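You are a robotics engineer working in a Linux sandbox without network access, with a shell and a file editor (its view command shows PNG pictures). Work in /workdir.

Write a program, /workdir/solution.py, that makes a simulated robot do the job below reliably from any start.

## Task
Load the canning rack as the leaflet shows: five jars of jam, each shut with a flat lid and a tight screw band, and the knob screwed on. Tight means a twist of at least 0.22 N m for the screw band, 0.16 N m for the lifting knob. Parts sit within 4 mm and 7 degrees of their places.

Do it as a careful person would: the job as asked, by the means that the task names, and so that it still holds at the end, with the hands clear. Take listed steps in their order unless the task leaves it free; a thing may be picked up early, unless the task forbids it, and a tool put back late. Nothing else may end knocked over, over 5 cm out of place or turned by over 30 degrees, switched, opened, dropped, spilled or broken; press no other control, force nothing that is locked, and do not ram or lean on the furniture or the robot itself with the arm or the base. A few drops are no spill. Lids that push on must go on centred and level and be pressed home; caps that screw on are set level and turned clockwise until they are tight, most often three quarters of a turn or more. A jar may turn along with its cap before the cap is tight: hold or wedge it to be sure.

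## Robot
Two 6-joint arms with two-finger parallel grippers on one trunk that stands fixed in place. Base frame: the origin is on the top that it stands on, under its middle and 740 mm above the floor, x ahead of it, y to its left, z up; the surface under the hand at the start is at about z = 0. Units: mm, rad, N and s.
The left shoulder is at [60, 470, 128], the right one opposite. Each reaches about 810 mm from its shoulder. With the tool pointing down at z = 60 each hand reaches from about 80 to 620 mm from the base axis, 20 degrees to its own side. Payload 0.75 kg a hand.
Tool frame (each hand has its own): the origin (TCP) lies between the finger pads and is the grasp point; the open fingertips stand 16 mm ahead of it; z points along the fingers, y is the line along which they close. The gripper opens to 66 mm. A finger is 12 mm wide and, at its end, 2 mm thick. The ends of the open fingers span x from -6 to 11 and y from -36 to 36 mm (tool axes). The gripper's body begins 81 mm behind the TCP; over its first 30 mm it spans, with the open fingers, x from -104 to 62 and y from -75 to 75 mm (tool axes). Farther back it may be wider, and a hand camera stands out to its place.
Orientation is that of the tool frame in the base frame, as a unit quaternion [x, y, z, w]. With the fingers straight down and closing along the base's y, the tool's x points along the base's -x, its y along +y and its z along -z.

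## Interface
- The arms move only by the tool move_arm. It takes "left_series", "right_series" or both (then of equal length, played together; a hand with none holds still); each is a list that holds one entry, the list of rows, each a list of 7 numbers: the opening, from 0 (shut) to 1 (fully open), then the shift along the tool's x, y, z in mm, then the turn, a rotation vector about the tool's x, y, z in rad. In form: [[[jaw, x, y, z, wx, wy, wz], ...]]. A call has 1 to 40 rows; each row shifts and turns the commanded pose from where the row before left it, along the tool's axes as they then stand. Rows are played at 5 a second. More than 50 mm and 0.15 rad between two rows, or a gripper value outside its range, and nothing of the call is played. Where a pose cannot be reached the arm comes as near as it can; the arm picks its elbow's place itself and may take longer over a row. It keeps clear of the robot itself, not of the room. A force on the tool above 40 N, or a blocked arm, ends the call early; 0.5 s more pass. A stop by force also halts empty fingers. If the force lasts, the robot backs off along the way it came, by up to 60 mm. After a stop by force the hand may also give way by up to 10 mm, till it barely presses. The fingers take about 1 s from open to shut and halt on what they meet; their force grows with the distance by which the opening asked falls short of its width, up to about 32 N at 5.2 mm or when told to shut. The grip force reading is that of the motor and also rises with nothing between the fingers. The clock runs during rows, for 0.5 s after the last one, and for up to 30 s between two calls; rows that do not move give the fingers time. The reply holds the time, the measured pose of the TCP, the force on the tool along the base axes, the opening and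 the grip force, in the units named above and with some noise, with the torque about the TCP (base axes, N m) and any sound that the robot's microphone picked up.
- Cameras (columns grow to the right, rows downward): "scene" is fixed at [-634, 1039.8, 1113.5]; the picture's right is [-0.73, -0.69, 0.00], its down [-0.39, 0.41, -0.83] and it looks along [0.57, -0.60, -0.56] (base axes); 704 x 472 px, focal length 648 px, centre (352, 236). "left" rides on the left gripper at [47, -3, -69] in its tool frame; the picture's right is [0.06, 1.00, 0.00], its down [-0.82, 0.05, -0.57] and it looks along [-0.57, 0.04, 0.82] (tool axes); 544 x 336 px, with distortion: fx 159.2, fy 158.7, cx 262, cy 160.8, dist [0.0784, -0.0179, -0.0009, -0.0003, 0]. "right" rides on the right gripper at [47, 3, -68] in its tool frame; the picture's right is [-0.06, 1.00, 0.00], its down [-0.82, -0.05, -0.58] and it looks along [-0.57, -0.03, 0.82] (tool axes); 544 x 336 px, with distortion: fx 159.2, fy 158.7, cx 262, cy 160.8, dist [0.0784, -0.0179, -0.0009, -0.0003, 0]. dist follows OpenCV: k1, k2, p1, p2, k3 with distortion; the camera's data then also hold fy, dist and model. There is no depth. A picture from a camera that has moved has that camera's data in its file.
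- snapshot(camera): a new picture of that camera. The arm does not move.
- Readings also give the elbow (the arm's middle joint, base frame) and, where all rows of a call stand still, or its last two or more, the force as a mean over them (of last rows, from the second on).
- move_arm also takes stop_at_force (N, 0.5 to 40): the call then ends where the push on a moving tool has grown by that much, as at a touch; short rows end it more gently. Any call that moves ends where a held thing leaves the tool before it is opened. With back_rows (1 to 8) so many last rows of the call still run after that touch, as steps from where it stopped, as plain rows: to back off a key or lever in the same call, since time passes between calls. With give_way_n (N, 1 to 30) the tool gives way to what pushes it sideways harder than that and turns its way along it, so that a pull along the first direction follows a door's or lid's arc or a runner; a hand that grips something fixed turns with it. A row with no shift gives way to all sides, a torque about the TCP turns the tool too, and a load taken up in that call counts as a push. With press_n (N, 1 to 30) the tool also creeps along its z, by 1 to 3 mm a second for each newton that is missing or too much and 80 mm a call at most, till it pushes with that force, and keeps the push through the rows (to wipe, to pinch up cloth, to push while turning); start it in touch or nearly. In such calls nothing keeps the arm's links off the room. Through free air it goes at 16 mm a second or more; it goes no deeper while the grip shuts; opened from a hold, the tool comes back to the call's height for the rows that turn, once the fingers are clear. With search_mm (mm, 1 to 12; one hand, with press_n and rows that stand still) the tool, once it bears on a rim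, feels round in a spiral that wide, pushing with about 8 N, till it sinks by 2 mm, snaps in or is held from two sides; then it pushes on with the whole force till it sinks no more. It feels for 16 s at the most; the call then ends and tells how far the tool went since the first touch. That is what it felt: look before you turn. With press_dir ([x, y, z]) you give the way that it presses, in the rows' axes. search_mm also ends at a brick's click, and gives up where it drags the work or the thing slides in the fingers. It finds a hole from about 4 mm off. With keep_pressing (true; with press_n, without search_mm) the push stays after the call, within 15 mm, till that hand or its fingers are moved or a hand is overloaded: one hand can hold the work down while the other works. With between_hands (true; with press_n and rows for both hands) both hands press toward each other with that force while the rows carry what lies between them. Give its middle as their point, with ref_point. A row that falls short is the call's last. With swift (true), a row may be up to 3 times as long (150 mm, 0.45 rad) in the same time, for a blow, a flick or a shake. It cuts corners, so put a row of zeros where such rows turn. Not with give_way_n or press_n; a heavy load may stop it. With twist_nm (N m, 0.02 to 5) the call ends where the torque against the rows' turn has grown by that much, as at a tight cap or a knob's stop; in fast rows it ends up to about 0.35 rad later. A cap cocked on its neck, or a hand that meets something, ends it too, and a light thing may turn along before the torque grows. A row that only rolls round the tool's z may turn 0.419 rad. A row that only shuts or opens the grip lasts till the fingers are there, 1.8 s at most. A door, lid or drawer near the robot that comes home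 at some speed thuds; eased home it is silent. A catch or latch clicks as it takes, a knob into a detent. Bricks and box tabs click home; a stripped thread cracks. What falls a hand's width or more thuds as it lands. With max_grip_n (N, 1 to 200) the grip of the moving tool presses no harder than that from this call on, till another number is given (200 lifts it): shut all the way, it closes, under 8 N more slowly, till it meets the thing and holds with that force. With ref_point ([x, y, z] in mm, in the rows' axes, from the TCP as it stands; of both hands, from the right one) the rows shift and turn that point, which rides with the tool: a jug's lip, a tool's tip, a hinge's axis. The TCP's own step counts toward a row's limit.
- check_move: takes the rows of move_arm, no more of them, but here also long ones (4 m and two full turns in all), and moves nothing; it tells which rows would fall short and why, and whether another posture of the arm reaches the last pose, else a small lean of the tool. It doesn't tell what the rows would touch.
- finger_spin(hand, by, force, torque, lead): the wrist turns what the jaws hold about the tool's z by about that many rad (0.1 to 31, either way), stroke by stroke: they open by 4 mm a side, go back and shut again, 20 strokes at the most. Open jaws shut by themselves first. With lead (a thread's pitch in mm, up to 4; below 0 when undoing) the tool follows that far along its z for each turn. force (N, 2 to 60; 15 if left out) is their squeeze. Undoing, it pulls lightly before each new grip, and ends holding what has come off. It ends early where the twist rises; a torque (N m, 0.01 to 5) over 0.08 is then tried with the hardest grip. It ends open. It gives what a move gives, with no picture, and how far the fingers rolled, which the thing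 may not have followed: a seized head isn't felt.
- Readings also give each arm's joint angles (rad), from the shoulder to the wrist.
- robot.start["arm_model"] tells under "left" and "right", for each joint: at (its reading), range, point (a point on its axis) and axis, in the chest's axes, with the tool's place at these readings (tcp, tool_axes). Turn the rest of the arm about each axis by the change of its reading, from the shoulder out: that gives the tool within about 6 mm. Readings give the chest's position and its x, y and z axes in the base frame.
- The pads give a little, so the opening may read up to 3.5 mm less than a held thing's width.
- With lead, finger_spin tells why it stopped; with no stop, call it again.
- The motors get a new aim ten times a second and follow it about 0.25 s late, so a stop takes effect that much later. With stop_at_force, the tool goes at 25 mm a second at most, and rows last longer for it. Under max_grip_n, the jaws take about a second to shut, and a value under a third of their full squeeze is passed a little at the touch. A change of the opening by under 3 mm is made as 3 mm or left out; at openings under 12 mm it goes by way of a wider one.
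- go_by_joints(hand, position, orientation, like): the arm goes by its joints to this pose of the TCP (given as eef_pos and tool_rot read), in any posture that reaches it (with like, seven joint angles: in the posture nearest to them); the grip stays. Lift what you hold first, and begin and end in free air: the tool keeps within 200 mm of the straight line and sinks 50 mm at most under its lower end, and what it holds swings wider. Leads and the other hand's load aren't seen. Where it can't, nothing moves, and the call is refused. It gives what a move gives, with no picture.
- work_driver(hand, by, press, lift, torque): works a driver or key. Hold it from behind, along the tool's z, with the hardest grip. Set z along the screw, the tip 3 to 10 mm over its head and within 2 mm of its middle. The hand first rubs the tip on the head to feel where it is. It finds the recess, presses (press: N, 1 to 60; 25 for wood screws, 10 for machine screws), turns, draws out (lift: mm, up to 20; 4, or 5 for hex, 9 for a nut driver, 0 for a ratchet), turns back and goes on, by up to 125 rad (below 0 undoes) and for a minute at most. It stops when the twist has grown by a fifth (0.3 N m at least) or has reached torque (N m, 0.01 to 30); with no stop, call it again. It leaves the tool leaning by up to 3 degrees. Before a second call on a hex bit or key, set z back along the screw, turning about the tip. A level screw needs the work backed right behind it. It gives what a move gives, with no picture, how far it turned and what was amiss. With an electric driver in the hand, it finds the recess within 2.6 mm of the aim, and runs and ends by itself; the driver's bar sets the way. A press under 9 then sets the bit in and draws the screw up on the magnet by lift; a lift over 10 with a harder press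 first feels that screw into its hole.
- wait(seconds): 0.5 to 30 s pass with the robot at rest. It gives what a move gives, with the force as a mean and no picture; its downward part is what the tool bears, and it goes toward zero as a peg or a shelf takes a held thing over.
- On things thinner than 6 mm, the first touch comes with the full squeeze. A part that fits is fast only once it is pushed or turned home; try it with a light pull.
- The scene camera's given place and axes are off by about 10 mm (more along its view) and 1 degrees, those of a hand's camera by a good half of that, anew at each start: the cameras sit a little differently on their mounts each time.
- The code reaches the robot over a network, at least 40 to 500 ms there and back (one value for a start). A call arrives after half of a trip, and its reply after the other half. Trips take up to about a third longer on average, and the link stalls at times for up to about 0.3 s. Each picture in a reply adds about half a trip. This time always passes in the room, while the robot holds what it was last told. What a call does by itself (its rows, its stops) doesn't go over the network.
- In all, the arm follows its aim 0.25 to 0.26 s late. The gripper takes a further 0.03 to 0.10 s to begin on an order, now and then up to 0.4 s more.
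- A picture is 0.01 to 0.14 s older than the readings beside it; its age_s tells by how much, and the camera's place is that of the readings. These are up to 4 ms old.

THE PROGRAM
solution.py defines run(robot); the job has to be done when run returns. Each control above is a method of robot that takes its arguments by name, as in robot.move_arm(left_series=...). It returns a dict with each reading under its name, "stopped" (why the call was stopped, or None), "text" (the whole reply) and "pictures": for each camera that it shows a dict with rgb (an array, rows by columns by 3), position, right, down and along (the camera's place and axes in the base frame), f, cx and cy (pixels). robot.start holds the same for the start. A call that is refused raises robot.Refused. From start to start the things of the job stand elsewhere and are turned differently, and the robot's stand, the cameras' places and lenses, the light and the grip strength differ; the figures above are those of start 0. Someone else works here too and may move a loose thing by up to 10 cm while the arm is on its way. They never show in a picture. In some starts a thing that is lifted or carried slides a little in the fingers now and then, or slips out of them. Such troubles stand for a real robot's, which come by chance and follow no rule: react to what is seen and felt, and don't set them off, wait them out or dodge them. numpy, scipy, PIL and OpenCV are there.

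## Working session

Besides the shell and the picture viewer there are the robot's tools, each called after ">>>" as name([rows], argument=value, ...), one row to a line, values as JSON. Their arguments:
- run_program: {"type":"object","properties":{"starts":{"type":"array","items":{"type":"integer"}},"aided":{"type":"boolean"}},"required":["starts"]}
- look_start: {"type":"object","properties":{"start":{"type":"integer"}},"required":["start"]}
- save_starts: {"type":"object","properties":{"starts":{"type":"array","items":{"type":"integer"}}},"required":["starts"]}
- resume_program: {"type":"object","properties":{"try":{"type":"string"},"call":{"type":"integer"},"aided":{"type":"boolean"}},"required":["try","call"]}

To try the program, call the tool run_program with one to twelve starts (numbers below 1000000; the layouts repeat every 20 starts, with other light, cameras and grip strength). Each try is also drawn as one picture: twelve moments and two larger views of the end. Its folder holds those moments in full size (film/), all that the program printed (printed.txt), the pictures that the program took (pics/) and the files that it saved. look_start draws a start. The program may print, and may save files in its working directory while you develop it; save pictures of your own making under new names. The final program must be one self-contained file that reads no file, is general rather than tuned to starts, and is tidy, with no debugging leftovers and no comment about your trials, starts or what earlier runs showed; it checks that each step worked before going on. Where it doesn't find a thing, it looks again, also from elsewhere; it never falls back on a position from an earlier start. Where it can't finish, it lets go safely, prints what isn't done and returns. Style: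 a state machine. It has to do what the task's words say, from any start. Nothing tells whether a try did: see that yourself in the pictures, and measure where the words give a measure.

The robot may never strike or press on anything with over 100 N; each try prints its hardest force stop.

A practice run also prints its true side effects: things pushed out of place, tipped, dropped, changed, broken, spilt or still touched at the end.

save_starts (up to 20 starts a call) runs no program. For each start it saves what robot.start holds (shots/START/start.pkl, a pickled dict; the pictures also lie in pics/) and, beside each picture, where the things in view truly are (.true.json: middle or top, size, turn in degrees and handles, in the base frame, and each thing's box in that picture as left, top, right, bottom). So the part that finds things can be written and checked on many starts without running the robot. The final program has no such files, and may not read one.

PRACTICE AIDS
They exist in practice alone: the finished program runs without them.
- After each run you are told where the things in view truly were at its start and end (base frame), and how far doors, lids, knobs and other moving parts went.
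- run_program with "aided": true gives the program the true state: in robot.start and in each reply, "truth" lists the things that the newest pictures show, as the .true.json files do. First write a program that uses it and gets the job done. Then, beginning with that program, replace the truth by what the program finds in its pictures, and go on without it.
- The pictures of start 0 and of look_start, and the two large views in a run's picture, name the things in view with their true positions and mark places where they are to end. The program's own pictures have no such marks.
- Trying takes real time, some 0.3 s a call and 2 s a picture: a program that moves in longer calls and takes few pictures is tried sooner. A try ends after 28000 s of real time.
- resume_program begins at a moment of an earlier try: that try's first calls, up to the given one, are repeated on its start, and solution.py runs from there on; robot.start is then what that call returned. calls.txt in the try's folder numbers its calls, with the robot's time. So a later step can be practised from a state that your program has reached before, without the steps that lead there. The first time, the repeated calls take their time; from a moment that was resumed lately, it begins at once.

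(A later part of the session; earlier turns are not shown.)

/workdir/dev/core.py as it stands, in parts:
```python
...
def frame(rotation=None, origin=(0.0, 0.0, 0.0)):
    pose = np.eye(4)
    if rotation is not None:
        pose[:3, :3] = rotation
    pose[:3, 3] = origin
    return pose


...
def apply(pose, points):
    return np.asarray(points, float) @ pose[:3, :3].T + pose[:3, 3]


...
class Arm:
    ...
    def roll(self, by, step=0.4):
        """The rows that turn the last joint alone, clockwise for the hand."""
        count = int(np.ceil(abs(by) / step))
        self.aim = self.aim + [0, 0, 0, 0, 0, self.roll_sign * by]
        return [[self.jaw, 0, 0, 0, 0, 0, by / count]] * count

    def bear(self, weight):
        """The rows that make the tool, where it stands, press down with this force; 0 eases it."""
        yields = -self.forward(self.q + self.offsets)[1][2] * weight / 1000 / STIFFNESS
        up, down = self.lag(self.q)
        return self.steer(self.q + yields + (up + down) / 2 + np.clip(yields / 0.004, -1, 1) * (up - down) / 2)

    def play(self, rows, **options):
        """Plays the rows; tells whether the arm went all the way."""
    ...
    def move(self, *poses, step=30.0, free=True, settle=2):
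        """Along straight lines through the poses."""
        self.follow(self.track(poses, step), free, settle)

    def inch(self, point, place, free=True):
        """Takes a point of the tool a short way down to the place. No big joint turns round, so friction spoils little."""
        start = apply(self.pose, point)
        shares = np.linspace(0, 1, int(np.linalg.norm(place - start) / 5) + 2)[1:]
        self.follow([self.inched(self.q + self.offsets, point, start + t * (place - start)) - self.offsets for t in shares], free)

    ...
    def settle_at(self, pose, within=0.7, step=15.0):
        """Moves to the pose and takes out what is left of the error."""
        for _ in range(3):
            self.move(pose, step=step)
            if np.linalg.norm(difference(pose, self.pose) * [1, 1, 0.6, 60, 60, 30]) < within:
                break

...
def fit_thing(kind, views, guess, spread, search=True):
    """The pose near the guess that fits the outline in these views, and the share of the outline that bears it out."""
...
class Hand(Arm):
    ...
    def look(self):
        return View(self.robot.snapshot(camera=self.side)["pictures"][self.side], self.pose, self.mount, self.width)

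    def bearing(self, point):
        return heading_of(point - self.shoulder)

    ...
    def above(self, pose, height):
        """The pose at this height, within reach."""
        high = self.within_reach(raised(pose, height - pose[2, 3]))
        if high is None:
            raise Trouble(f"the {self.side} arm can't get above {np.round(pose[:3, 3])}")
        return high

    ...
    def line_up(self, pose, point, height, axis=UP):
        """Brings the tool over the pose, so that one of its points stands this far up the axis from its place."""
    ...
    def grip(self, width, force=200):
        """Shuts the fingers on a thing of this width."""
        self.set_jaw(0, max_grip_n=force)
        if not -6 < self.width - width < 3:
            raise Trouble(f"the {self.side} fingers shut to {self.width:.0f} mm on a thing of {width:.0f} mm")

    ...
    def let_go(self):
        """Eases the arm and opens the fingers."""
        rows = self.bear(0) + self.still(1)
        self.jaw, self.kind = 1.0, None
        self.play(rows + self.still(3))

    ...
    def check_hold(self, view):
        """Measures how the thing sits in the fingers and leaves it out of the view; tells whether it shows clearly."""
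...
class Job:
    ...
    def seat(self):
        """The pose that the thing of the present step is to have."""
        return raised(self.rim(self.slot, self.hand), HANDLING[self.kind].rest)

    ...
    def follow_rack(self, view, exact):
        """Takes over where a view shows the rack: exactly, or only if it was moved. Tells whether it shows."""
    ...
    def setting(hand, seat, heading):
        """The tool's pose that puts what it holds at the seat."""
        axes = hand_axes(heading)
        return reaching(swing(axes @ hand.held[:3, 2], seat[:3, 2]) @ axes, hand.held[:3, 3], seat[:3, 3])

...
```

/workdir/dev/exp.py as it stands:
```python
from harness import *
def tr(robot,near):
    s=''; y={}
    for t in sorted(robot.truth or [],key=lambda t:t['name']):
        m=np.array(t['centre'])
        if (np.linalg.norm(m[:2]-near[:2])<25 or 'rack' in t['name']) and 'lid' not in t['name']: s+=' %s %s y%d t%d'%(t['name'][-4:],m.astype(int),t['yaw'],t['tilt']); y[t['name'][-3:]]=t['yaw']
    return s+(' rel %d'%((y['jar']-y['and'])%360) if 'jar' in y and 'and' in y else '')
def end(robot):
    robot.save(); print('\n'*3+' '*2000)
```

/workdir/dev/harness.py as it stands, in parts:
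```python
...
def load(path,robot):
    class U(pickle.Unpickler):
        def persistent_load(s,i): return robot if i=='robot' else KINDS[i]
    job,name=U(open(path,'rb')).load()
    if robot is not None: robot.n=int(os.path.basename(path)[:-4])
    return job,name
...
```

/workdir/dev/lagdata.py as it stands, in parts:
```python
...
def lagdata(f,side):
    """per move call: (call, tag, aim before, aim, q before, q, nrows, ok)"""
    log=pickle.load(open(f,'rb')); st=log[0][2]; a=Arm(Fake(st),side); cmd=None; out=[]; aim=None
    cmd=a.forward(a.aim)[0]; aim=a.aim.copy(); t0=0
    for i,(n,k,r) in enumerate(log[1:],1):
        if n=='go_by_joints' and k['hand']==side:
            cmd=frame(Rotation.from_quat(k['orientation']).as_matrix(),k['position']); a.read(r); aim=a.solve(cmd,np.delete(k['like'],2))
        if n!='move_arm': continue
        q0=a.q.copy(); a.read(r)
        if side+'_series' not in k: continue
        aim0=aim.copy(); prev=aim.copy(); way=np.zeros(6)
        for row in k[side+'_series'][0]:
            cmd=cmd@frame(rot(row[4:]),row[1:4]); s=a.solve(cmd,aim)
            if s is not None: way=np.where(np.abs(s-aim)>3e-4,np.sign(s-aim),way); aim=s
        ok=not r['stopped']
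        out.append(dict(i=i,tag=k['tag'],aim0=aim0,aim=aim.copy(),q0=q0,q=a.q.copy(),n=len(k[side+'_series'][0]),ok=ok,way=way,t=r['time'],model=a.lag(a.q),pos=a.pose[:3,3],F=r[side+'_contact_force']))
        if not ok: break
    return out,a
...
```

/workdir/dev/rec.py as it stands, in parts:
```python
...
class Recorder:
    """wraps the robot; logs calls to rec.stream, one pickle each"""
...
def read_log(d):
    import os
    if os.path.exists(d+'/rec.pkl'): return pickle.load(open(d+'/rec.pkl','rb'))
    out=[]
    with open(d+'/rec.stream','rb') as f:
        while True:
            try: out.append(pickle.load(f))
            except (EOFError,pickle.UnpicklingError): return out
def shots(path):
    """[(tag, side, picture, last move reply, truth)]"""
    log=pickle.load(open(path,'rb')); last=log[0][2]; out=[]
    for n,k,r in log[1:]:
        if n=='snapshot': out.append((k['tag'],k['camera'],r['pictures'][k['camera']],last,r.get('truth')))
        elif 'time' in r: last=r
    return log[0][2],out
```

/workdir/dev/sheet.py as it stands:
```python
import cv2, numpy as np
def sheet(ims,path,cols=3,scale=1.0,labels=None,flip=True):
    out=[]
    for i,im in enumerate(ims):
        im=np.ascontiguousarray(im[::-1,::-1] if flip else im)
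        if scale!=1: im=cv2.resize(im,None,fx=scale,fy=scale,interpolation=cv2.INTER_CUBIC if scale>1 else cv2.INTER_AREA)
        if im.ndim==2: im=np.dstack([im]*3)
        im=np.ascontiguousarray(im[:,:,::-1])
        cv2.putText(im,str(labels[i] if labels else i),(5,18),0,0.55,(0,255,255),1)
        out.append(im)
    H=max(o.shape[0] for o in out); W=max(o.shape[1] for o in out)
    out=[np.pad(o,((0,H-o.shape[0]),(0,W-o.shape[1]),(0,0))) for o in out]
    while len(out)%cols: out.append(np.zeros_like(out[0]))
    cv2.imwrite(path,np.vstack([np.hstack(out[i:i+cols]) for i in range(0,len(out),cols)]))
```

```bash
cd /workdir/runs; for s in 1001 62; do echo == $s; sed -n '/find knob/,$p' 017_start$s/printed.txt | grep -v '^\.$' | cut -c1-150 | head -50; done; grep -c . 017_*/printed.txt; grep -B1 TROUBLE 017_start{62,63,71,74}/printed.txt | grep -v "TROUBLE\|^--"; grep offsets 017*/printed.txt | cut -c1-200
```

```text
== 1001
[56] find knob  t=114
    guess [ 429.88 -322.9    30.81] [-0.1   0.05  0.99] 0.0 1.1784785532917095
[60] pick knob  t=124
    near [ 430.  -322.7   35.2] [-0.05  0.    1.  ] 0.96 1.00 0.0
      inch [0.46 0.22 1.03]
      inch [-0.41  0.06 -0.57]
    at [-1.3  -0.39 -1.22] [-0.  0. -0.]
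    held [2.8 0.  2.9] [ 0.01  0.   -1.  ] 0.96 was [2.1 0.  3.5] [ 0.  0. -1.] 30.2
[69] place knob  t=139
[69] end [5, 5, 5, 5, 5] 0
    held [ 2.3 -0.1  3.1] [-0.03  0.01 -1.  ] 0.70 was [2.8 0.  2.9] [ 0.01  0.   -1.  ] 30.2
    rack 99 76 [-0.25  0.5  -0.83 -0.   -0.   -0.  ]
True
      inch [-0.78 -0.67 -2.4 ]
      inch [-0.26  0.23 -1.64]
down 5.0 [-0.06  0.75  6.61] rack [204.0, -38.0, 50.0] y-115 t0
down 3.0 [ 0.6  -1.21  2.22] rack [205.0, -40.0, 50.0] y-115 t0
down 1.0 [ 0.6  -1.14  2.17] rack [205.0, -40.0, 50.0] y-115 t0
down -1.0 [ 0.63 -1.07  2.21] rack [205.0, -40.0, 50.0] y-115 t0
down -3.0 [ 0.65 -1.22  2.15] rack [205.0, -39.0, 50.0] y-115 t0
turn 0.5 [ 1.24 -0.91 -0.12] 0.034 30.1 rack [205.0, -39.0, 50.0] y-115 t0 None
turn 1.0 [ 2.07 -2.05 -0.42] 0.088 30.1 rack [205.0, -39.0, 50.0] y-115 t0 None
turn 1.5 [ 2.32 -3.26 -0.6 ] 0.069 30.1 rack [205.0, -39.0, 50.0] y-115 t0 None
turn 2.0 [ 1.69 -3.31 -0.6 ] 0.063 30.1 rack [205.0, -38.0, 50.0] y-115 t0 None
turn 2.5 [ 0.67 -3.41 -0.79] 0.031 30.1 rack [205.0, -37.0, 50.0] y-115 t0 None
open rack [205.0, -38.0, 50.0] y-115 t0
turn 3.0 [-0.37 -0.29 -1.8 ] 0.061 30.4 rack [205.0, -37.0, 50.0] y-115 t0 None
turn 3.5 [-0.26 -0.46 -1.98] 0.009 30.4 rack [205.0, -37.0, 50.0] y-115 t0 None
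turn 4.0 [-0.43 -0.59 -2.05] 0.028 30.4 rack [205.0, -37.0, 50.0] y-115 t0 None
turn 4.5 [-0.61 -0.86 -2.21] 0.053 30.4 rack [205.0, -37.0, 50.0] y-115 t0 None
turn 5.0 [-0.99 -0.79 -2.46] 0.042 30.6 rack [205.0, -37.0, 50.0] y-115 t0 None
turn 5.5 [-1.17 -0.76 -3.04] 0.021 30.6 rack [205.0, -37.0, 50.0] y-115 t0 None
turn 6.0 [-1.17 -0.56 -3.43] -0.002 30.6 rack [205.0, -37.0, 50.0] y-115 t0 None
turn 6.5 [-1.33 -0.35 -3.48] 0.035 30.6 rack [205.0, -37.0, 50.0] y-115 t0 None
turn 7.0 [-1.18 -0.07 -3.75] 0.022 30.4 rack [205.0, -37.0, 50.0] y-115 t0 None
turn 7.5 [-1.16 -0.03 -3.89] 0.038 30.6 rack [205.0, -37.0, 50.0] y-115 t0 None
turn 8.0 [-1.07  0.07 -4.14] 0.015 30.6 rack [205.0, -37.0, 50.0] y-115 t0 None
open rack [204.0, -38.0, 50.0] y-115 t0
turn 8.5 [ 1.42 -0.66 -5.99] -0.010 30.6 rack [204.0, -38.0, 50.0] y-115 t0 None
turn 9.0 [ 1.17 -1.93 -5.89] 0.051 30.6 rack [204.0, -38.0, 50.0] y-115 t0 None
turn 9.5 [ 0.3  -2.76 -6.15] 0.067 30.6 rack [204.0, -38.0, 50.0] y-115 t0 None
turn 10.0 [-0.88 -2.89 -6.67] 0.052 30.6 rack [205.0, -37.0, 50.0] y-115 t0 None
turn 10.5 [-2.18 -2.3  -7.09] 0.055 30.6 rack [205.0, -37.0, 50.0] y-115 t0 None
turn 11.0 [-2.7  -1.65 -7.49] 0.073 30.6 rack [205.0, -37.0, 50.0] y-115 t0 None
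turn 11.5 [-3.19 -0.5  -8.17] 0.057 30.6 rack [205.0, -37.0, 50.0] y-115 t0 None
turn 12.0 [-2.95  0.31 -8.33] 0.047 30.6 rack [205.0, -37.0, 50.0] y-115 t0 None
turn 12.5 [-2.34  0.55 -8.38] 0.045 30.6 rack [205.0, -38.0, 50.0] y-115 t0 None
turn 13.0 [-1.67  0.53 -8.74] 0.065 30.6 rack [204.0, -38.0, 50.0] y-115 t0 None
open rack [204.0, -38.0, 50.0] y-115 t0
turn 13.5 [ 0.36 -0.47 -7.87] 0.065 30.6 rack [204.0, -38.0, 50.0] y-115 t0 None
== 62
[737] find knob  t=1103
    guess [ 499.22 -378.85   32.32] [-0.11  0.08  0.99] 0.0 0.8044534607284298
[741] pick knob  t=1109
    near [ 511.5 -385.1   25.3] [-0.01 -0.06  1.  ] 0.93 1.00 0.0
      inch [-1.57  0.73  0.28]
      inch [ 0.44 -0.45  0.32]
      inch [ 0.43  0.63 -0.21]
      inch [-0.69 -1.16 -0.12]
    at [ 0.79  0.46 -0.15] [ 0.   -0.01 -0.  ]
    held [ 2.2 -0.1  4.1] [-0.01 -0.   -1.  ] 0.96 was [3.1 0.  4.2] [-0.   -0.01 -1.  ] 29.9
[752] place knob  t=1122
[752] end [5, 5, 5, 5, 5] 0
    held [4.1 0.1 3.3] [ 0.07 -0.01 -1.  ] 0.64 was [ 2.2 -0.1  4.1] [-0.01 -0.   -1.  ] 29.9
    rack 42 68 [ 0.39  1.24  0.49 -0.   -0.    0.  ]
True
      inch [0.04 2.12 2.83]
      inch [ 0.28 -0.66  0.42]
      inch [-0.69 -0.56 -2.02]
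down 5.0 [0.82 1.04 4.53] rack [200.0, -34.0, 50.0] y-113 t0
down 3.0 [0.82 0.73 4.59] rack [200.0, -34.0, 50.0] y-113 t0
down 1.0 [0.79 0.63 4.52] rack [200.0, -34.0, 50.0] y-113 t0
turn 0.5 [ 1.77 -0.94 -0.08] 0.091 29.5 rack [200.0, -34.0, 50.0] y-113 t0 None
turn 1.0 [ 2.9  -2.48 -0.7 ] 0.077 29.6 rack [200.0, -34.0, 50.0] y-113 t0 None
turn 1.5 [ 3.24 -3.68 -0.62] 0.107 29.6 rack [200.0, -33.0, 50.0] y-113 t0 None
turn 2.0 [ 2.39 -4.75 -0.55] 0.106 29.6 rack [200.0, -32.0, 50.0] y-113 t0 None
turn 2.5 [ 0.94 -5.4  -0.58] 0.095 29.6 rack [200.0, -32.0, 50.0] y-113 t0 None
open rack [200.0, -32.0, 50.0] y-113 t0
turn 3.0 [-0.89 -1.16 -0.8 ] 0.061 29.8 rack [200.0, -32.0, 50.0] y-113 t0 None
turn 3.5 [-0.77 -1.12 -0.94] 0.048 29.9 rack [200.0, -32.0, 50.0] y-113 t0 None
turn 4.0 [-0.94 -1.12 -1.14] 0.034 29.9 rack [200.0, -32.0, 50.0] y-113 t0 None
turn 4.5 [-0.86 -1.19 -1.56] 0.052 30.0 rack [200.0, -32.0, 50.0] y-113 t0 None
turn 5.0 [-0.62 -1.43 -2.23] 0.069 30.2 rack [200.0, -32.0, 50.0] y-113 t0 None
turn 5.5 [-0.93 -1.29 -2.9 ] 0.051 30.2 rack [200.0, -32.0, 50.0] y-113 t0 None
turn 6.0 [-1.05 -1.36 -2.98] 0.049 30.3 rack [200.0, -32.0, 50.0] y-113 t0 None
turn 6.5 [-0.95 -1.37 -3.42] 0.026 30.3 rack [200.0, -32.0, 50.0] y-113 t0 None
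turn 7.0 [-0.89 -1.33 -3.45] 0.066 30.3 rack [200.0, -32.0, 50.0] y-113 t0 None
turn 7.5 [-0.81 -1.3  -3.87] 0.077 30.3 rack [200.0, -32.0, 50.0] y-113 t0 None
turn 8.0 [-0.79 -1.57 -4.35] 0.108 30.4 rack [200.0, -32.0, 50.0] y-113 t0 None
open rack [200.0, -32.0, 50.0] y-113 t0
turn 8.5 [ 0.87 -1.08 -4.36] 0.049 30.3 rack [200.0, -32.0, 50.0] y-113 t0 None
turn 9.0 [ 0.62 -1.92 -4.55] 0.095 30.3 rack [200.0, -32.0, 50.0] y-113 t0 None
turn 9.5 [ 0.07 -2.42 -4.92] 0.071 30.4 rack [200.0, -32.0, 50.0] y-113 t0 None
turn 10.0 [-0.89 -2.12 -5.66] 0.067 30.4 rack [200.0, -32.0, 50.0] y-113 t0 None
turn 10.5 [-1.57 -1.84 -6.57] 0.050 30.4 rack [200.0, -32.0, 50.0] y-113 t0 None
turn 11.0 [-1.58 -1.61 -7.19] 0.069 30.6 rack [200.0, -32.0, 50.0] y-113 t0 None
turn 11.5 [-1.62 -1.29 -7.59] 0.062 30.4 rack [200.0, -32.0, 50.0] y-113 t0 None
turn 12.0 [-1.41 -0.93 -7.74] 0.052 30.4 rack [200.0, -32.0, 50.0] y-113 t0 None
turn 12.5 [-1.3  -0.61 -8.06] 0.067 30.4 rack [200.0, -32.0, 50.0] y-113 t0 None
turn 13.0 [-1.25 -0.81 -8.73] 0.083 30.6 rack [200.0, -32.0, 50.0] y-113 t0 None
open rack [200.0, -32.0, 50.0] y-113 t0
017_start1001/printed.txt:145
017_start1005/printed.txt:155
017_start62/printed.txt:583
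017_start63/printed.txt:547
017_start67/printed.txt:246
017_start71/printed.txt:550
017_start74/printed.txt:559
017_start62/printed.txt-place: the rack doesn't show
017_start62/printed.txt-tighten: it found no way there; nothing moved
017_start1001/printed.txt:    offsets [ 0.84  0.13  0.12 -4.15  0.45 -2.16 -1.12 -0.37  0.14  4.74 -1.66 -2.74] 1.1764253666322873 10 [345.75 -49.08   0.  ]
017_start1005/printed.txt:    offsets [ 1.69  0.36 -0.18 -4.22 -0.04 -0.81 -0.32 -0.04 -0.01  0.95  0.71  0.87] 1.1076154968501897 10 [363.52 -62.97   0.  ]
017_start62/printed.txt:    offsets [-0.49  0.05  0.43  2.42 -4.04  0.34 -1.09 -0.11  0.38  1.25 -1.99 -1.31] 0.921146623199661 10 [371.35 -69.69   0.  ]
017_start63/printed.txt:    offsets [-0.99 -0.14  0.43  1.92  1.79 -4.41  0.12  0.08  0.2   0.03  1.12 -0.64] 0.9271946658935235 10 [366.57 -35.46   0.  ]
017_start67/printed.txt:    offsets [-0.03 -0.23  0.12  1.27 -0.15 -1.31 -0.15  0.03  0.19 -0.72  1.57  0.81] 0.9859987011292901 10 [322.61 -67.79   0.  ]
017_start71/printed.txt:    offsets [-0.49 -0.12  0.55  0.65  2.35  1.23  0.19 -0.09  0.34  0.09  1.02  2.22] 0.8164275637480785 10 [250.3   -7.15   0.  ]
017_start74/printed.txt:    offsets [-1.17 -0.69  0.5   4.26 -2.55  0.98 -1.86 -0.74  0.62  3.91 -1.09 -1.5 ] 2.2141352112774495 10 [267.23 -73.29   0.  ]
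```

```bash
cd /workdir
cat > solution.py <<'E'
import sys,os; sys.path.insert(0,'/workdir/dev')
from exp import *
def kn(robot):
    return ' '.join('%s %s y%d t%d'%(t['name'][-4:],t['centre'],t['yaw'],t['tilt']) for t in robot.truth or [] if t['name'] in('lifting knob','canning rack'))
def peek(job,robot):
    hand=job.right; p=hand.pose; hand.let_go(); hand.move(frame(p[:3,:3],[*p[:2,3],165])); v=hand.look()
    seen,q=fit_thing(KNOB,[v],job.seat,[2.5,2.5,5,.03,.03]); print('peek',kn(robot),seen[:3,3],q); return seen
def run(robot):
    robot=Recorder(robot); job,_=load('/workdir/runs/017_start1001/ck/069.pkl',robot)
    try:
        hand=job.right; seat=job.seat; heading=hand.bearing(seat[:3,3])
        hand.fly(hand.above(job.setting(hand,seat,heading),hand.carry_height),hand.carry_height)
        view=hand.look(); hand.check_hold(view); print(job.follow_rack(view,True)); seat=job.seat
        pose=job.setting(hand,seat,heading); foot=apply(hand.held,-26*UP); hand.line_up(pose,foot,8); place=apply(pose,foot)
        for h in np.arange(5,-12,-2.):
            hand.inch(foot,place+h*UP,free=False); left=apply(hand.pose,foot)-place; print('down',h,left,kn(robot))
            if left[2]>h+3.5: break
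        seen=peek(job,robot); total=0
        for stroke in range(12):
            hand.play(hand.roll(-2.7-hand.q[5]*hand.roll_sign))
            hand.settle_at(frame(hand.pose[:3,:3],seen[:3,3]+5*UP),within=1.5,step=12); hand.grip(32); top=hand.pose; tw=[]
            rows=hand.bear(4)
            for k in range(3):
                hand.play(rows+hand.roll(1.8)); rows=[]; total+=1.8; tw.append(hand.twist)
            print('turn %.1f'%total,hand.pose[:3,3]-top[:3,3],np.array(tw),hand.width,hand.reply['text'][-200:] if 'sound' in hand.reply['text'] else '')
            seen=peek(job,robot)
    except Exception: traceback.print_exc(file=sys.stdout)
    print('='*3000)
E
```

```text
(no output)
```

>>> resume_program(try="017_start1001", call=69, aided=true)

```text
start 1001: the program ran to its end; ended at 383 s after 116 calls; force stops 0; side effects: none; picture: runs/018_start1001/film.png
truly, at the start (base frame, mm): canning rack middle [343.0, -54.0, 50.0], turned -94.0 degrees; canning jar middle [219.0, -230.0, 41.0], turned 155.0 degrees; flat lid middle [228.0, 123.0, 19.0], turned 87.0 degrees; canning jar middle [322.0, -238.0, 41.0], turned 88.0 degrees; flat lid middle [312.0, 118.0, 19.0], turned 87.0 degrees; canning jar middle [440.0, -255.0, 41.0], turned 109.0 degrees; flat lid middle [395.0, 113.0, 19.0], turned 87.0 degrees; canning jar middle [233.0, -320.0, 41.0], turned 88.0 degrees; flat lid middle [233.0, 204.0, 19.0], turned 87.0 degrees; canning jar middle [322.0, -345.0, 41.0], turned -18.0 degrees; flat lid middle [317.0, 199.0, 19.0], turned 87.0 degrees; screw band middle [238.0, 286.0, 16.0], turned 87.0 degrees; screw band middle [314.0, 291.0, 16.0], turned 86.0 degrees; screw band middle [414.0, 212.0, 16.0], turned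 -145.0 degrees; screw band middle [231.0, 390.0, 16.0], turned 62.0 degrees; screw band middle [418.0, 355.0, 16.0], turned 3.0 degrees
truly, at the end (base frame, mm): canning rack middle [177.0, -46.0, 50.0], turned -154.0 degrees; canning jar middle [219.0, -230.0, 41.0], turned 155.0 degrees; flat lid middle [228.0, 123.0, 19.0], turned 87.0 degrees; canning jar middle [322.0, -238.0, 41.0], turned 88.0 degrees; flat lid middle [312.0, 118.0, 19.0], turned 87.0 degrees; canning jar middle [440.0, -255.0, 41.0], turned 109.0 degrees; flat lid middle [395.0, 113.0, 19.0], turned 87.0 degrees; canning jar middle [233.0, -320.0, 41.0], turned 88.0 degrees; flat lid middle [233.0, 204.0, 19.0], turned 87.0 degrees; canning jar middle [322.0, -345.0, 41.0], turned -18.0 degrees; flat lid middle [317.0, 199.0, 19.0], turned 87.0 degrees; screw band middle [238.0, 286.0, 16.0], turned 87.0 degrees; screw band middle [314.0, 291.0, 16.0], turned 86.0 degrees; screw band middle [414.0, 212.0, 16.0], turned -145.0 degrees; screw band middle [231.0, 390.0, 16.0], turned 62.0 degrees; screw band middle [418.0, 355.0, 16.0], turned 3.0 degrees
============================================================================================================================================================================================================================================================================================================================================================================================================================================================================================================================================================================================================================================================================================================================================================================================================================================================================================================================================================================================================================================================================================================================================================================================================================================================================================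=======================================================================================================================================================================================================================================================================================================================================================================================================================================================================================================================================================================================================================================================================================================================================================================================================================================================================================================================================================================================================================================================================================================================================================================================================================================================================================================
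```

```bash
cd /workdir/runs; cut -c1-170 018*/printed.txt | grep -v ===
```

```text
    held [ 2.5 -0.   3. ] [-0.02  0.01 -1.  ] 0.61 was [2.8 0.  2.9] [ 0.01  0.   -1.  ] 30.2
    rack 96 75 [-0.1   0.3  -0.85 -0.   -0.   -0.  ]
True
      inch [ 0.6   0.22 -2.11]
      inch [-1.1  -1.23 -1.04]
      inch [ 2.05  0.25 -0.63]
      inch [-1.29  0.04 -0.63]
down 5.0 [1.1  0.75 5.02] rack [204.0, -38.0, 50.0] y-115 t0
down 3.0 [ 0.17 -0.86  1.92] rack [204.0, -39.0, 50.0] y-115 t0
down 1.0 [ 0.17 -0.86  1.92] rack [204.0, -39.0, 50.0] y-115 t0
down -1.0 [ 0.2  -0.47  1.91] rack [204.0, -39.0, 50.0] y-115 t0
down -3.0 [ 0.26 -0.35  1.85] rack [204.0, -39.0, 50.0] y-115 t0
peek rack [204.0, -39.0, 50.0] y-115 t0 [206.52 -33.95 123.02] 0.5588235294117647
turn 5.4 [-1.12  1.01 -0.81] [ 0.    0.06 -0.05] 29.9 
peek rack [204.0, -38.0, 50.0] y-115 t0 [206.62 -34.38 121.27] 0.6323529411764706
turn 10.8 [-0.27 -1.38 -0.92] [0.03 0.02 0.02] 30.2 
peek rack [203.0, -41.0, 50.0] y-115 t0 [206.12 -37.36 120.19] 0.6911764705882353
turn 16.2 [ 1.64 -3.01 -0.89] [ 0.02 -0.    0.07] 30.1 
peek rack [203.0, -45.0, 50.0] y-115 t0 [205.36 -41.13 119.3 ] 0.6818181818181818
turn 21.6 [ 0.65 -0.9  -1.29] [-0.01  0.01  0.06] 30.2 
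peek rack [203.0, -46.0, 50.0] y-115 t0 [205.49 -41.86 118.27] 0.7352941176470589
turn 27.0 [ 0.26 -0.18 -0.56] [0.07 0.03 0.06] 29.8 
peek rack [203.0, -46.0, 50.0] y-115 t0 [205.42 -41.98 117.46] 0.7164179104477612
turn 32.4 [ 0.26 -0.5  -0.67] [0.03 0.02 0.07] 29.8 
peek rack [203.0, -46.0, 50.0] y-115 t0 [205.18 -42.27 116.55] 0.696969696969697
turn 37.8 [-0.14 -0.84 -0.61] [ 0.06 -0.    0.31] 29.4 
peek rack [202.0, -48.0, 50.0] y-116 t0 [204.95 -44.45 116.16] 0.6865671641791045
turn 43.2 [ -1.73  -2.91 -11.19] [0.4  0.24 0.13] 29.1 
peek rack [200.0, -47.0, 50.0] y65 t0 [202.75 -43.13 116.14] 0.6212121212121212
turn 48.6 [-1.34 -4.35 -8.99] [0.38 0.26 0.09] 29.9 
peek rack [198.0, -48.0, 50.0] y-152 t0 [200.64 -40.64 124.38] 0.29850746268656714
turn 54.0 [10.69 -5.84 -2.67] [-0.01  0.04  0.02] 0.0 
peek rack [177.0, -46.0, 50.0] y-154 t0 [203.4  -32.29 129.41] 0.3333333333333333
Traceback (most recent call last):
  File "solution.py", line 21, in run
    hand.settle_at(frame(hand.pose[:3,:3],seen[:3,3]+5*UP),within=1.5,step=12); hand.grip(32); top=hand.pose; tw=[]
                                                                                ~~~~~~~~~^^^^
  File "/workdir/dev/core.py", line 862, in grip
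    raise Trouble(f"the {self.side} fingers shut to {self.width:.0f} mm on a thing of {width:.0f} mm")
core.Trouble: the right fingers shut to 0 mm on a thing of 32 mm
```

```bash
cd /workdir/runs
sed -n '/ run_down/,/find knob/p' 017_start62/printed.txt | cut -c1-190; grep -h twists 017_start{63,71,74}/printed.txt | cut -c1-200
```

```text
[519] run_down band 4 t=710
    look band [ 202.5 -103.    79.9] [-1.    1.15 -1.61  0.01  0.03] 0.82 0.85
    sweep 1.7965535377870867 3.4000000000000004
    stroke True 55.2 0.07 [-0.8  -1.25 -2.46]
    stroke True 56.0 0.06 [ 2.2  -1.48 -2.86]
    stroke True 55.4 0.10 [-0.97 -1.85 -3.78]
    after [ 202.3 -104.4   76.2] [-0.23 -1.37 -3.66  0.   -0.02] 0.85
[541] plan band 4 t=753
[541] run_down band 0 t=753
    look band [273.1 -63.6  80.8] [-0.75 -0.21 -0.65  0.    0.01] 0.88 0.78
    sweep 1.7987535209710888 3.4000000000000004
    stroke True 55.2 0.08 [-0.93 -0.84 -3.7 ]
    stroke True 55.4 0.08 [-0.02 -1.57 -3.91]
    stroke True 56.2 0.11 [-0.46 -0.62 -1.98]
    after [272.9 -64.5  75.5] [-0.18 -0.96 -5.33 -0.   -0.01] 0.83
[561] plan band 0 t=791
[561] run_down band 3 t=791
    look band [141.3 -49.6  81.6] [-0.31  0.68  0.07  0.01 -0.01] 0.77 1.00
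    sweep 0.9989946644660619 3.4000000000000004
    stroke True 55.2 0.05 [-0.32 -0.2  -2.62]
    stroke True 55.4 0.10 [ 0.87 -1.73 -4.36]
    stroke True 56.2 0.15 [ 2.51 -2.15 -1.75]
    after [141.5 -50.5  76.6] [ 0.13 -0.94 -5.    0.01  0.  ] 0.81
[582] plan band 3 t=828
[582] run_down band 1 t=828
    look band [254.6  16.5  80.1] [-1.85  0.52 -1.41  0.01  0.03] 0.74 0.77
    sweep 1.7963514888836687 3.4000000000000004
    stroke True 55.2 0.03 [ 0.53 -1.05 -4.78]
    stroke True 56.2 0.03 [-0.45 -0.54 -3.65]
    stroke True 55.2 0.09 [-2.35  0.11 -1.56]
    after [254.   15.8  76.8] [-0.61 -0.74 -3.29 -0.01 -0.  ] 0.86
[603] plan band 1 t=868
[603] run_down band 2 t=868
    look band [174.6  23.8  80.8] [-0.13 -0.38 -0.67  0.01  0.02] 0.76 0.90
    sweep 1.7999269268271232 3.4000000000000004
    stroke True 55.2 0.07 [-0.48 -1.76 -2.32]
    stroke True 55.5 0.06 [-4.35 -1.24 -3.98]
    stroke True 55.2 0.08 [-2.76 -0.93 -2.94]
    after [175.2  21.6  76.8] [ 0.54 -2.11 -3.99 -0.   -0.01] 0.83
[625] plan band 2 t=908
[625] tighten band 4 t=908
    hands (np.float64(10.02841940372015), 'right', np.float64(-1.0999999999999999))
tighten: it found no way there; nothing moved
    TROUBLE
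[626] recover band 4 t=912
[628] plan band 4 t=914
[628] tighten band 4 t=914
    hands (np.float64(10.02841940372015), 'right', np.float64(-1.0999999999999999))
    holder [ 0.7   0.29 -0.19  0.   -0.    0.  ]
    holder 54.2 [ 0.26  1.04 -0.1   0.   -0.    0.  ]
    band [ 2.86 -0.25 -0.02  0.01  0.  ] 0.91
    twists [0.02 0.12 0.29 0.43 0.61] [ 0.28  0.07  0.28  0.   -0.01 -0.03] [-0.08, 0.37, 0.52] 55.6
[651] plan band 4 t=951
[651] tighten band 0 t=951
    hands (np.float64(6.779761509345388), 'right', np.float64(-0.9999999999999999))
    holder [ 0.54 -0.08 -0.38 -0.    0.    0.  ]
    holder 53.7 [ 0.84  0.62 -0.33 -0.    0.    0.  ]
    band [1.46 2.66 0.13 0.02 0.01] 0.88
    twists [-0.04  0.15  0.23  0.4   0.36  0.46] [-0.05 -0.18 -0.2   0.02 -0.02 -0.07] [-0.28, 0.35, 0.3] 55.6
[673] plan band 0 t=984
[673] tighten band 3 t=984
    hands (np.float64(7.3888929665972825), 'right', np.float64(-2.2999999999999994))
    holder [-0.5   0.53  0.   -0.   -0.   -0.  ]
    holder 54.1 [ 0.53  1.22 -0.24 -0.01 -0.   -0.  ]
    band [ 0.33  1.72 -0.72  0.   -0.01] 0.90
    twists [0.01 0.19 0.3  0.47] [-0.04  0.07  0.04 -0.01 -0.01 -0.02] [0.22, 0.33, 0.34] 55.6
[693] plan band 3 t=1023
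[693] tighten band 1 t=1023
    hands (np.float64(9.042563946217104), 'left', np.float64(1.4))
    holder [-0.91 -1.64  1.73 -0.   -0.01 -0.  ]
    holder 54.2 [-0.87 -2.36  0.89 -0.   -0.   -0.  ]
    band [ 2.59  0.45  0.31  0.   -0.  ] 0.86
    twists [-0.09  0.23  0.44  0.47] [-0.03  0.29  0.24 -0.01  0.   -0.01] [0.23, -0.44, 0.33] 55.2
[716] plan band 1 t=1062
[716] tighten band 2 t=1062
    hands (np.float64(7.666086305351294), 'left', np.float64(1.9999999999999996))
    holder [ 1.11 -0.37  0.99  0.    0.    0.  ]
    holder 53.6 [-1.25 -2.03  1.26 -0.    0.   -0.01]
    band [ 0.09  2.15  0.12 -0.   -0.  ] 0.88
    twists [0.05 0.28 0.34 0.48] [ 0.18 -0.04 -0.07 -0.    0.01 -0.01] [0.05, -0.16, 0.45] 55.2
[736] plan band 2 t=1100
[737] find knob  t=1103
    twists [-0.03  0.22  0.4   0.52] [ 0.2  -0.5  -0.18 -0.   -0.   -0.01] [0.01, 0.22, 0.49] 55.1
    twists [-0.04  0.22  0.39  0.38  0.46] [ 0.08 -0.12 -0.28  0.01 -0.02 -0.04] [-0.02, 0.28, 0.39] 55.7
    twists [-0.06  0.21  0.36  0.49] [ 0.15  0.28  0.03 -0.   -0.   -0.01] [0.1, 0.09, 0.48] 55.7
    twists [0.1  0.26 0.31 0.57] [ 0.21  0.39 -0.1   0.   -0.   -0.01] [0.08, -0.45, 0.47] 55.2
    twists [0.09 0.31 0.5 ] [-0.06  0.02 -0.1  -0.    0.   -0.01] [-0.01, -0.4, 0.35] 55.7
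    twists [0.04 0.31 0.4  0.47] [ 0.49 -0.03 -0.14  0.   -0.01 -0.02] [-0.6, 0.2, 0.28] 55.7
    twists [0.   0.1  0.27 0.38 0.55] [ 0.7  -0.24  0.12  0.01 -0.02 -0.04] [-0.05, 0.42, 0.42] 55.7
    twists [-0.07  0.21  0.41  0.54] [ 0.12  0.    0.01 -0.01 -0.   -0.02] [0.11, 0.35, 0.42] 55.8
    twists [-0.04  0.18  0.45] [ 0.01  0.01  0.    0.    0.   -0.  ] [-0.38, -0.24, 0.36] 56.0
    twists [-0.09  0.2   0.39  0.44  0.65] [-1.1  -0.21  0.12 -0.    0.01 -0.02] [-0.2, -0.48, 0.48] 55.8
    twists [0.01 0.18 0.29 0.38 0.45 0.55] [-0.    0.64 -0.06  0.01 -0.02 -0.05] [0.13, 0.34, 0.51] 55.2
    twists [0.06 0.22 0.39 0.48] [ 0.08 -0.02 -0.21  0.01 -0.01 -0.02] [-0.53, 0.07, 0.33] 55.6
    twists [-0.01  0.23  0.43  0.63] [ 0.11  0.02  0.02 -0.   -0.   -0.  ] [0.13, 0.19, 0.59] 55.6
    twists [0.07 0.11 0.32 0.45] [ 0.14 -0.13 -0.23  0.    0.01 -0.02] [-0.17, -0.14, 0.44] 55.6
    twists [0.01 0.14 0.35 0.38 0.59] [-0.05  0.08 -0.21 -0.01  0.01 -0.03] [-0.21, -0.3, 0.55] 56.0
```

```bash
cd /workdir/dev; python3 - <<'E'
from data import *
import rec,re,collections
for d in ['018_start1001','017_start62','017_start63']:
    log=rec.read_log('../runs/'+d); c=collections.Counter()
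    for n,k,r in log[1:]:
        for l in r['text'].split('\n'):
            if not re.match(r'(left_|right_|time|chest)',l): c[re.sub(r'[-\d.]+','#',l)[:140]]+=1
    print(d,c.most_common(12), [k for k in log[-3][2]])
    t=collections.Counter(); nn=collections.Counter(); pics=collections.Counter(); last=0
    for n,k,r in log[1:]:
        if n=='snapshot': pics[k['tag']]+=1
        if 'time' in r: t[k['tag']]+=r['time']-last; last=r['time']; nn[k['tag']]+=1
    print({k:(round(v),nn[k],pics[k]) for k,v in t.items()})
E
```

```text
018_start1001 [("right joints allow a turn about the tool's z of: [#, #]", 104), ('taken', 12), ('stopped in row # (right hand): the held thing left the tool; the commanded pose is now the measured one', 1)] ['stopped', 'text', 'time', 'left_eef_pos', 'left_tool_rot', 'left_contact_force', 'left_mean force', 'left_moment', 'left_width', 'left_finger_force', 'left_joint angles', 'left_elbow', 'right_eef_pos', 'right_tool_rot', 'right_contact_force', 'right_mean force', 'right_moment', 'right_width', 'right_finger_force', 'right_joint angles', 'right_elbow', "right joints allow a turn about the tool's z of", 'chest position', 'chest axes', 'truth', 'pictures']
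{None: (382, 104, 12)}
017_start62 [("right joints allow a turn about the tool's z of: [#, #]", 381), ("left joints allow a turn about the tool's z of: [#, #]", 310), ('taken', 146)] ['stopped', 'text', 'time', 'left_eef_pos', 'left_tool_rot', 'left_contact_force', 'left_mean force', 'left_moment', 'left_width', 'left_finger_force', 'left_joint angles', 'left_elbow', 'right_eef_pos', 'right_tool_rot', 'right_contact_force', 'right_mean force', 'right_moment', 'right_width', 'right_finger_force', 'right_joint angles', 'right_elbow', "right joints allow a turn about the tool's z of", 'chest position', 'chest axes', 'truth', 'pictures']
{'fit_cameras': (11, 6, 6), 'fit_arms': (41, 12, 10), 'fetch_rack': (34, 18, 5), 'find': (80, 22, 21), 'pick': (337, 228, 41), 'place': (294, 183, 20), 'plan': (8, 2, 0), 'sight_rims': (23, 14, 5), 'recover': (18, 11, 0), 'inspect': (16, 7, 18), 'run_down': (197, 96, 10), 'tighten': (191, 99, 10)}
017_start63 [("right joints allow a turn about the tool's z of: [#, #]", 378), ("left joints allow a turn about the tool's z of: [#, #]", 267), ('taken', 135)] ['stopped', 'text', 'time', 'left_eef_pos', 'left_tool_rot', 'left_contact_force', 'left_mean force', 'left_moment', 'left_width', 'left_finger_force', 'left_joint angles', 'left_elbow', 'right_eef_pos', 'right_tool_rot', 'right_contact_force', 'right_mean force', 'right_moment', 'right_width', 'right_finger_force', 'right_joint angles', 'right_elbow', "right joints allow a turn about the tool's z of", 'chest position', 'chest axes', 'truth', 'pictures']
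{'fit_cameras': (10, 6, 6), 'fit_arms': (42, 12, 10), 'fetch_rack': (32, 17, 5), 'find': (68, 19, 18), 'pick': (327, 221, 39), 'place': (279, 171, 17), 'plan': (8, 2, 0), 'sight_rims': (21, 14, 5), 'run_down': (199, 96, 10), 'tighten': (182, 94, 10)}
```

```bash
cd /workdir/dev; sed -i "s/log=pickle.load(open(f,'rb'))/import rec; log=rec.read_log(f)/" lagdata.py; grep -n "^\[" ../runs/017_start63/printed.txt | sed -n 30,36p; awk '/^\[.*pick lid/{c++} c==2' ../runs/017_start63/printed.txt | head -24 | cut -c1-150;
```

```text
128:[201] sight_rims lid 4 t=282
134:[220] plan lid 4 t=303
135:[220] find lid 4 t=303
137:[225] pick lid 4 t=311
144:[235] place lid 4 t=324
149:[243] inspect lid 4 t=337
151:[244] plan lid 4 t=337
[246] pick lid 0 t=340
    near [291.5 152.8  21.1] [ 0.02 -0.01  1.  ] 0.84 0.90 0.24
      inch [-0.74  1.09 -1.97]
      inch [-0.12 -0.2  -0.35]
    at [ 0.33 -0.54  0.88] [-0.   -0.01  0.  ]
    held [ 1.9 -0.3 12. ] [-0.21 -0.01 -0.98] 0.87 was [ 1.3  0.  11.3] [-0.24  0.   -0.97] 49.0
[255] place lid 0 t=351
    held [ 1.6 -0.1 12.6] [-0.2  -0.   -0.98] 0.94 was [ 1.9 -0.3 12. ] [-0.21 -0.01 -0.98] 49.0
    rack 38 54 [-0.34 -0.81  0.51 -0.    0.   -0.  ]
      inch [-1.29  0.47 -0.48]
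      inch [ 1.56 -0.41  1.03]
      inch [-1.55  1.53 -2.16]
      down 1.5 [-0.49  0.1   0.95] [-3.9, 11.1, 1.0]
[265] inspect lid 0 t=365
    placed [270.3 -61.4  76.2] [-1.58  0.78  1.32 -0.03 -0.01] 0.68 1.00 jam 0.000
[266] plan lid 0 t=365
[266] find lid 3 t=365
    guess [375.27 149.22  20.81] [-0.   -0.03  1.  ] 0.08 -0.9935839711557513
```

```bash
cd /workdir/dev; python3 lagdata.py ../runs/017_start63 left 225 290 | cut -c1-175
```

```text
226 pick n 5 daim [  -1.9  163.5  138.8   10.1 -259.1] dq [  -4.2  135.8  141.2   17.5 -257.5] lag [  -2.2   -0.7    2.6   -3.8  -15.6] [ 298.3  227.1   70.9]
228 pick n 4 daim [  -0.3   27.6   80.1  -17.2 -158.8] dq [  -1.8   31.6   76.7  -18.7 -159.8] lag [  -0.6   -4.7    6.0   -2.3  -14.6] [ 299.0  228.9   47.8]
229 pick n 4 daim [   0.0   17.2   -0.8   17.9   -0.9] dq [  -0.1   17.6    7.1   11.8  -10.8] lag [  -0.5   -5.2   -1.8    3.8   -4.7] [ 296.6  229.7   40.5]
230 pick n 3 daim [   0.0    3.9    0.0    0.5   -8.2] dq [   0.4    8.1   -0.5    0.2   -0.1] lag [  -0.9   -9.3   -1.3    4.2  -12.8] [ 296.1  229.9   37.9]
231 pick n 3 daim [   0.0    5.1   -0.0   -7.7   -9.2] dq [   0.1    3.6   -0.5   -0.7   -8.3] lag [  -1.0   -7.7   -0.9   -2.7  -13.8] [ 297.1  228.9   37.4]
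232 pick n 3 daim [   0.0    5.7   -0.0    0.0   -3.3] dq [  -0.5    3.1   -0.1   -0.4   -7.3] lag [  -0.5   -5.1   -0.8   -2.3   -9.8] [ 298.0  228.2   37.0]
233 pick n 3 daim [   0.0    0.0    0.0    0.0    0.0] dq [   0.0    2.4    0.1    0.2   -0.1] lag [  -0.5   -7.5   -0.8   -2.5   -9.7] [ 297.9  228.4   36.1]
234 pick n 6 daim [   3.9 -133.0  -86.6   -3.5  211.0] dq [   4.9 -117.1  -79.0   -8.9  205.7] lag [  -1.4  -23.4   -8.5    2.9   -4.4] [ 297.3  229.6   85.7]
236 place n 2 daim [  -0.8  -90.5 -111.4    5.9  202.5] dq [   0.5  -90.6 -108.7    5.1  198.9] lag [  -2.8  -23.4  -11.2    3.7   -0.9] [ 296.8  230.5  139.2]
237 place n18 daim [ 522.4  938.8 -999.0   68.1  436.6] dq [ 521.9  916.7 -999.0   71.3  420.9] lag [  -2.3   -1.2  -33.8    0.4   14.8] [ 196.5 -110.6  138.6]
239 place n 4 daim [  -5.5   -3.0  127.7   -8.9 -131.5] dq [  -4.3   13.1   88.5   -6.1 -103.2] lag [  -3.5  -17.3    5.4   -2.3  -13.4] [ 200.8 -111.4  105.1]
240 place n 3 daim [   0.0    8.0   -2.8   18.2    2.6] dq [  -0.1    8.4   -1.0   11.7    0.6] lag [  -3.4  -17.7    3.5    4.2  -11.4] [ 198.8 -111.8  100.5]
241 place n 4 daim [   0.0   13.3   -1.3    0.8   -2.8] dq [  -0.1    9.0   -0.2    2.2   -4.8] lag [  -3.3  -13.4    2.4    2.8   -9.4] [ 198.6 -112.6   95.5]
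242 place n 5 daim [   1.6  -20.4   -7.0   -1.9    2.3] dq [  -0.1   -0.9    1.4    0.8   -5.6] lag [  -1.5  -32.8   -6.0    0.1   -1.5] [ 198.8 -113.3   95.9]
243 place n 6 daim [   2.1    6.8 -163.7   -6.6  163.8] dq [  -2.2  -19.7 -146.1   -3.0  152.9] lag [   2.8   -6.3  -23.7   -3.5    9.4] [ 200.1 -112.6  151.0]
245 find n10 daim [-369.1 -715.9  999.0  -74.1 -327.8] dq [-363.7 -689.4  999.0  -75.9 -307.1] lag [  -2.6  -32.8    5.1   -1.7  -11.3] [ 294.5  146.6  147.8]
247 pick n 5 daim [   6.0  154.4  116.4   -2.2 -219.8] dq [   0.4  129.9  119.2   -3.9 -222.7] lag [   3.1   -8.2    2.3    0.0   -8.3] [ 295.7  144.0   68.2]
249 pick n 4 daim [  -4.7    9.3   80.0   10.1 -140.6] dq [   3.6   10.6   75.0   -0.4 -133.1] lag [  -5.2   -9.5    7.3   10.5  -15.8] [ 292.8  144.4   48.3]
250 pick n 4 daim [   0.7   16.5   -1.0  -15.3   -4.9] dq [  -0.4   16.9    7.2   -6.9  -13.5] lag [  -4.1   -9.8   -0.9    2.2   -7.1] [ 292.7  146.1   40.2]
251 pick n 3 daim [   0.0    3.1    0.0    0.2   -9.0] dq [  -0.9    2.1   -0.3    4.7   -7.2] lag [  -3.1   -8.8   -0.6   -2.3   -8.9] [ 293.2  144.9   39.8]
252 pick n 3 daim [   0.0   11.2   -0.0    3.0   -5.4] dq [   0.1    9.4   -0.2   -1.6   -7.0] lag [  -3.2   -7.0   -0.4    2.3   -7.2] [ 293.7  144.5   36.5]
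253 pick n 3 daim [   0.0    0.0    0.0    0.0    0.0] dq [   1.3    2.8    0.1   -2.4    1.9] lag [  -4.4   -9.8   -0.5    4.7   -9.2] [ 293.1  144.9   35.3]
254 pick n 6 daim [  -4.7 -112.8  -79.7   14.3  177.2] dq [  -1.3  -91.5  -70.2   11.2  171.1] lag [  -7.8  -31.1  -10.1    7.8   -3.1] [ 292.3  146.2   83.9]
256 place n 2 daim [   0.1  -74.5 -103.4   -0.5  179.2] dq [  -0.1  -76.7 -101.4    2.9  177.6] lag [  -7.6  -29.0  -12.0    4.4   -1.5] [ 291.9  147.2  138.2]
257 place n10 daim [ 253.2  663.4 -979.6    4.0  353.1] dq [ 246.3  648.9 -984.1    9.3  352.4] lag [  -0.6  -14.5   -7.5   -0.9   -0.9] [ 270.2  -69.6  138.6]
259 place n 4 daim [   1.2   -0.5  126.6  -14.9 -128.3] dq [   0.2    5.3  105.0  -14.1 -115.4] lag [   0.4  -20.3   14.0   -1.7  -13.8] [ 272.6  -69.2  104.6]
260 place n 3 daim [  -0.2    8.4   -1.2   14.1    0.8] dq [   0.4    3.6    8.6   12.1   -4.5] lag [  -0.1  -15.5    4.3    0.3   -8.5] [ 269.9  -69.0   99.7]
261 place n 3 daim [  -0.0    2.5   -0.0  -11.0   -9.5] dq [  -0.3    0.7    1.6  -10.3  -10.9] lag [   0.2  -13.7    2.6   -0.4   -7.1] [ 272.4  -69.9   99.4]
262 place n 3 daim [   0.0    3.4    0.0   12.1   10.5] dq [   0.4    6.1    1.7    9.4   10.5] lag [  -0.2  -16.4    1.0    2.3   -7.1] [ 269.7  -68.1   94.7]
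263 place n 3 daim [  -0.0    6.5   -0.1  -10.4  -17.7] dq [   0.1    6.9    0.2   -2.4  -10.1] lag [  -0.3  -16.8    0.7   -5.7  -14.6] [ 270.6  -69.6   91.2]
264 place n 5 daim [  -1.8  -15.2    4.7    5.2    4.7] dq [  -2.2   -3.1   15.0    0.1  -12.8] lag [   0.1  -28.8   -9.6   -0.6    2.9] [ 271.4  -68.3   88.4]
265 place n 6 daim [   0.1   -5.9 -157.6    0.0  174.9] dq [  -0.2  -18.6 -161.5    3.8  182.6] lag [   0.3  -16.1   -5.7   -4.3   -4.9] [ 270.7  -67.2  146.4]
267 find n10 daim [-407.5 -395.4  604.0   16.9  -99.0] dq [-405.4 -375.5  596.5   12.1  -98.3] lag [  -1.8  -36.0    1.8    0.4   -5.5] [ 380.4  143.2  146.2]
269 pick n 5 daim [  24.6   95.0  179.0  -50.6 -282.9] dq [  22.6   64.6  178.2  -45.8 -279.3] lag [   0.3   -5.7    2.5   -4.3   -9.1] [ 380.2  139.2   68.5]
271 pick n 4 daim [ -15.3  -26.9   91.4   28.9 -145.5] dq [  -9.6   -1.5   95.8   18.1 -148.5] lag [  -5.5  -31.1   -1.9    6.4   -6.1] [ 378.8  141.7   45.5]
272 pick n 3 daim [   0.3   34.4   -0.2   -0.1   -9.5] dq [  -0.1   10.5    0.4   -0.4   -8.6] lag [  -5.2   -7.3   -2.5    6.7   -7.1] [ 379.2  141.3   40.9]
273 pick n 4 daim [   0.0   14.1   -0.1    1.0   -8.7] dq [  -0.3   13.8    1.5    0.2  -17.9] lag [  -4.9   -7.0   -4.2    7.5    2.1] [ 380.4  140.0   34.8]
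274 pick n 3 daim [   0.0    0.0    0.0    0.0    0.0] dq [  -3.6    4.7   -0.1    5.2    8.7] lag [  -1.3  -11.7   -4.1    2.4   -6.6] [ 379.6  142.2   32.3]
275 pick n 6 daim [   2.8  -96.9  -88.8   -2.6  166.9] dq [   0.3  -73.0  -80.2   -0.2  161.1] lag [   1.2  -35.6  -12.7   -0.1   -0.9] [ 380.2  142.4   84.1]
277 place n 2 daim [  -0.7  -54.9 -100.7   -0.1  157.0] dq [  -0.5  -56.1 -101.9    0.0  155.0] lag [   1.0  -34.4  -11.5   -0.2    1.2] [ 380.9  142.7  136.8]
278 place n10 daim [ 643.8  301.8 -435.7  -40.0  166.7] dq [ 649.3  283.3 -446.5  -39.7  173.4] lag [  -4.4  -15.9   -0.6   -0.5   -5.6] [ 134.8  -61.6  137.9]
280 place n 4 daim [ -10.8  -31.6  133.1   10.0 -144.7] dq [ -11.4   -5.1  122.8    8.4 -135.7] lag [  -3.8  -42.4    9.7    1.1  -14.6] [ 138.4  -58.5  104.5]
281 place n 4 daim [  -0.0   41.0   -0.6    7.0   -5.7] dq [  -1.9    8.7   12.8    6.7  -13.0] lag [  -2.0  -10.1   -3.8    1.4   -7.3] [ 137.9  -57.5   96.1]
282 place n 3 daim [  -0.0    1.7   -0.0    4.6  -11.1] dq [  -0.3    3.1   -0.7    6.1   -8.5] lag [  -1.7  -11.5   -3.2   -0.2   -9.9] [ 137.2  -59.3   94.9]
283 place n 3 daim [  -0.0    9.4   -0.0   -7.1   -3.1] dq [  -0.9    9.0   -0.1   -2.2   -7.2] lag [  -0.8  -11.1   -3.1   -5.0   -5.7] [ 138.2  -60.3   90.4]
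284 place n 5 daim [  -1.4  -15.0    4.7    1.8    0.0] dq [   0.3    0.1    0.3   -1.4    0.1] lag [  -2.5  -26.3    1.2   -1.8   -5.8] [ 138.3  -60.2   90.2]
285 place n 6 daim [  -1.5  -49.3 -142.9    2.9  174.3] dq [  -0.3  -28.6 -140.6    1.2  172.8] lag [  -3.7  -47.0   -1.1   -0.1   -4.3] [ 138.8  -60.2  146.1]
287 find n18 daim [-749.5  104.5 -139.4   25.6  217.4] dq [-753.8   68.8 -128.4   19.1  212.4] lag [   0.6  -11.2  -12.0    6.4    0.7] [ 466.9  143.6  146.1]
289 pick n 5 daim [ -11.1   -6.7  298.6   51.7 -370.7] dq [  -7.4   -9.3  291.5   52.2 -368.1] lag [  -3.2   -8.6   -4.9    5.8   -1.9] [ 465.3  136.8   65.9]
679 [[   2.3   -1.2   -1.0    3.3    4.3    2.5]
 [  -2.3  -16.1  -16.0   -3.3   -3.5   -2.5]]
```

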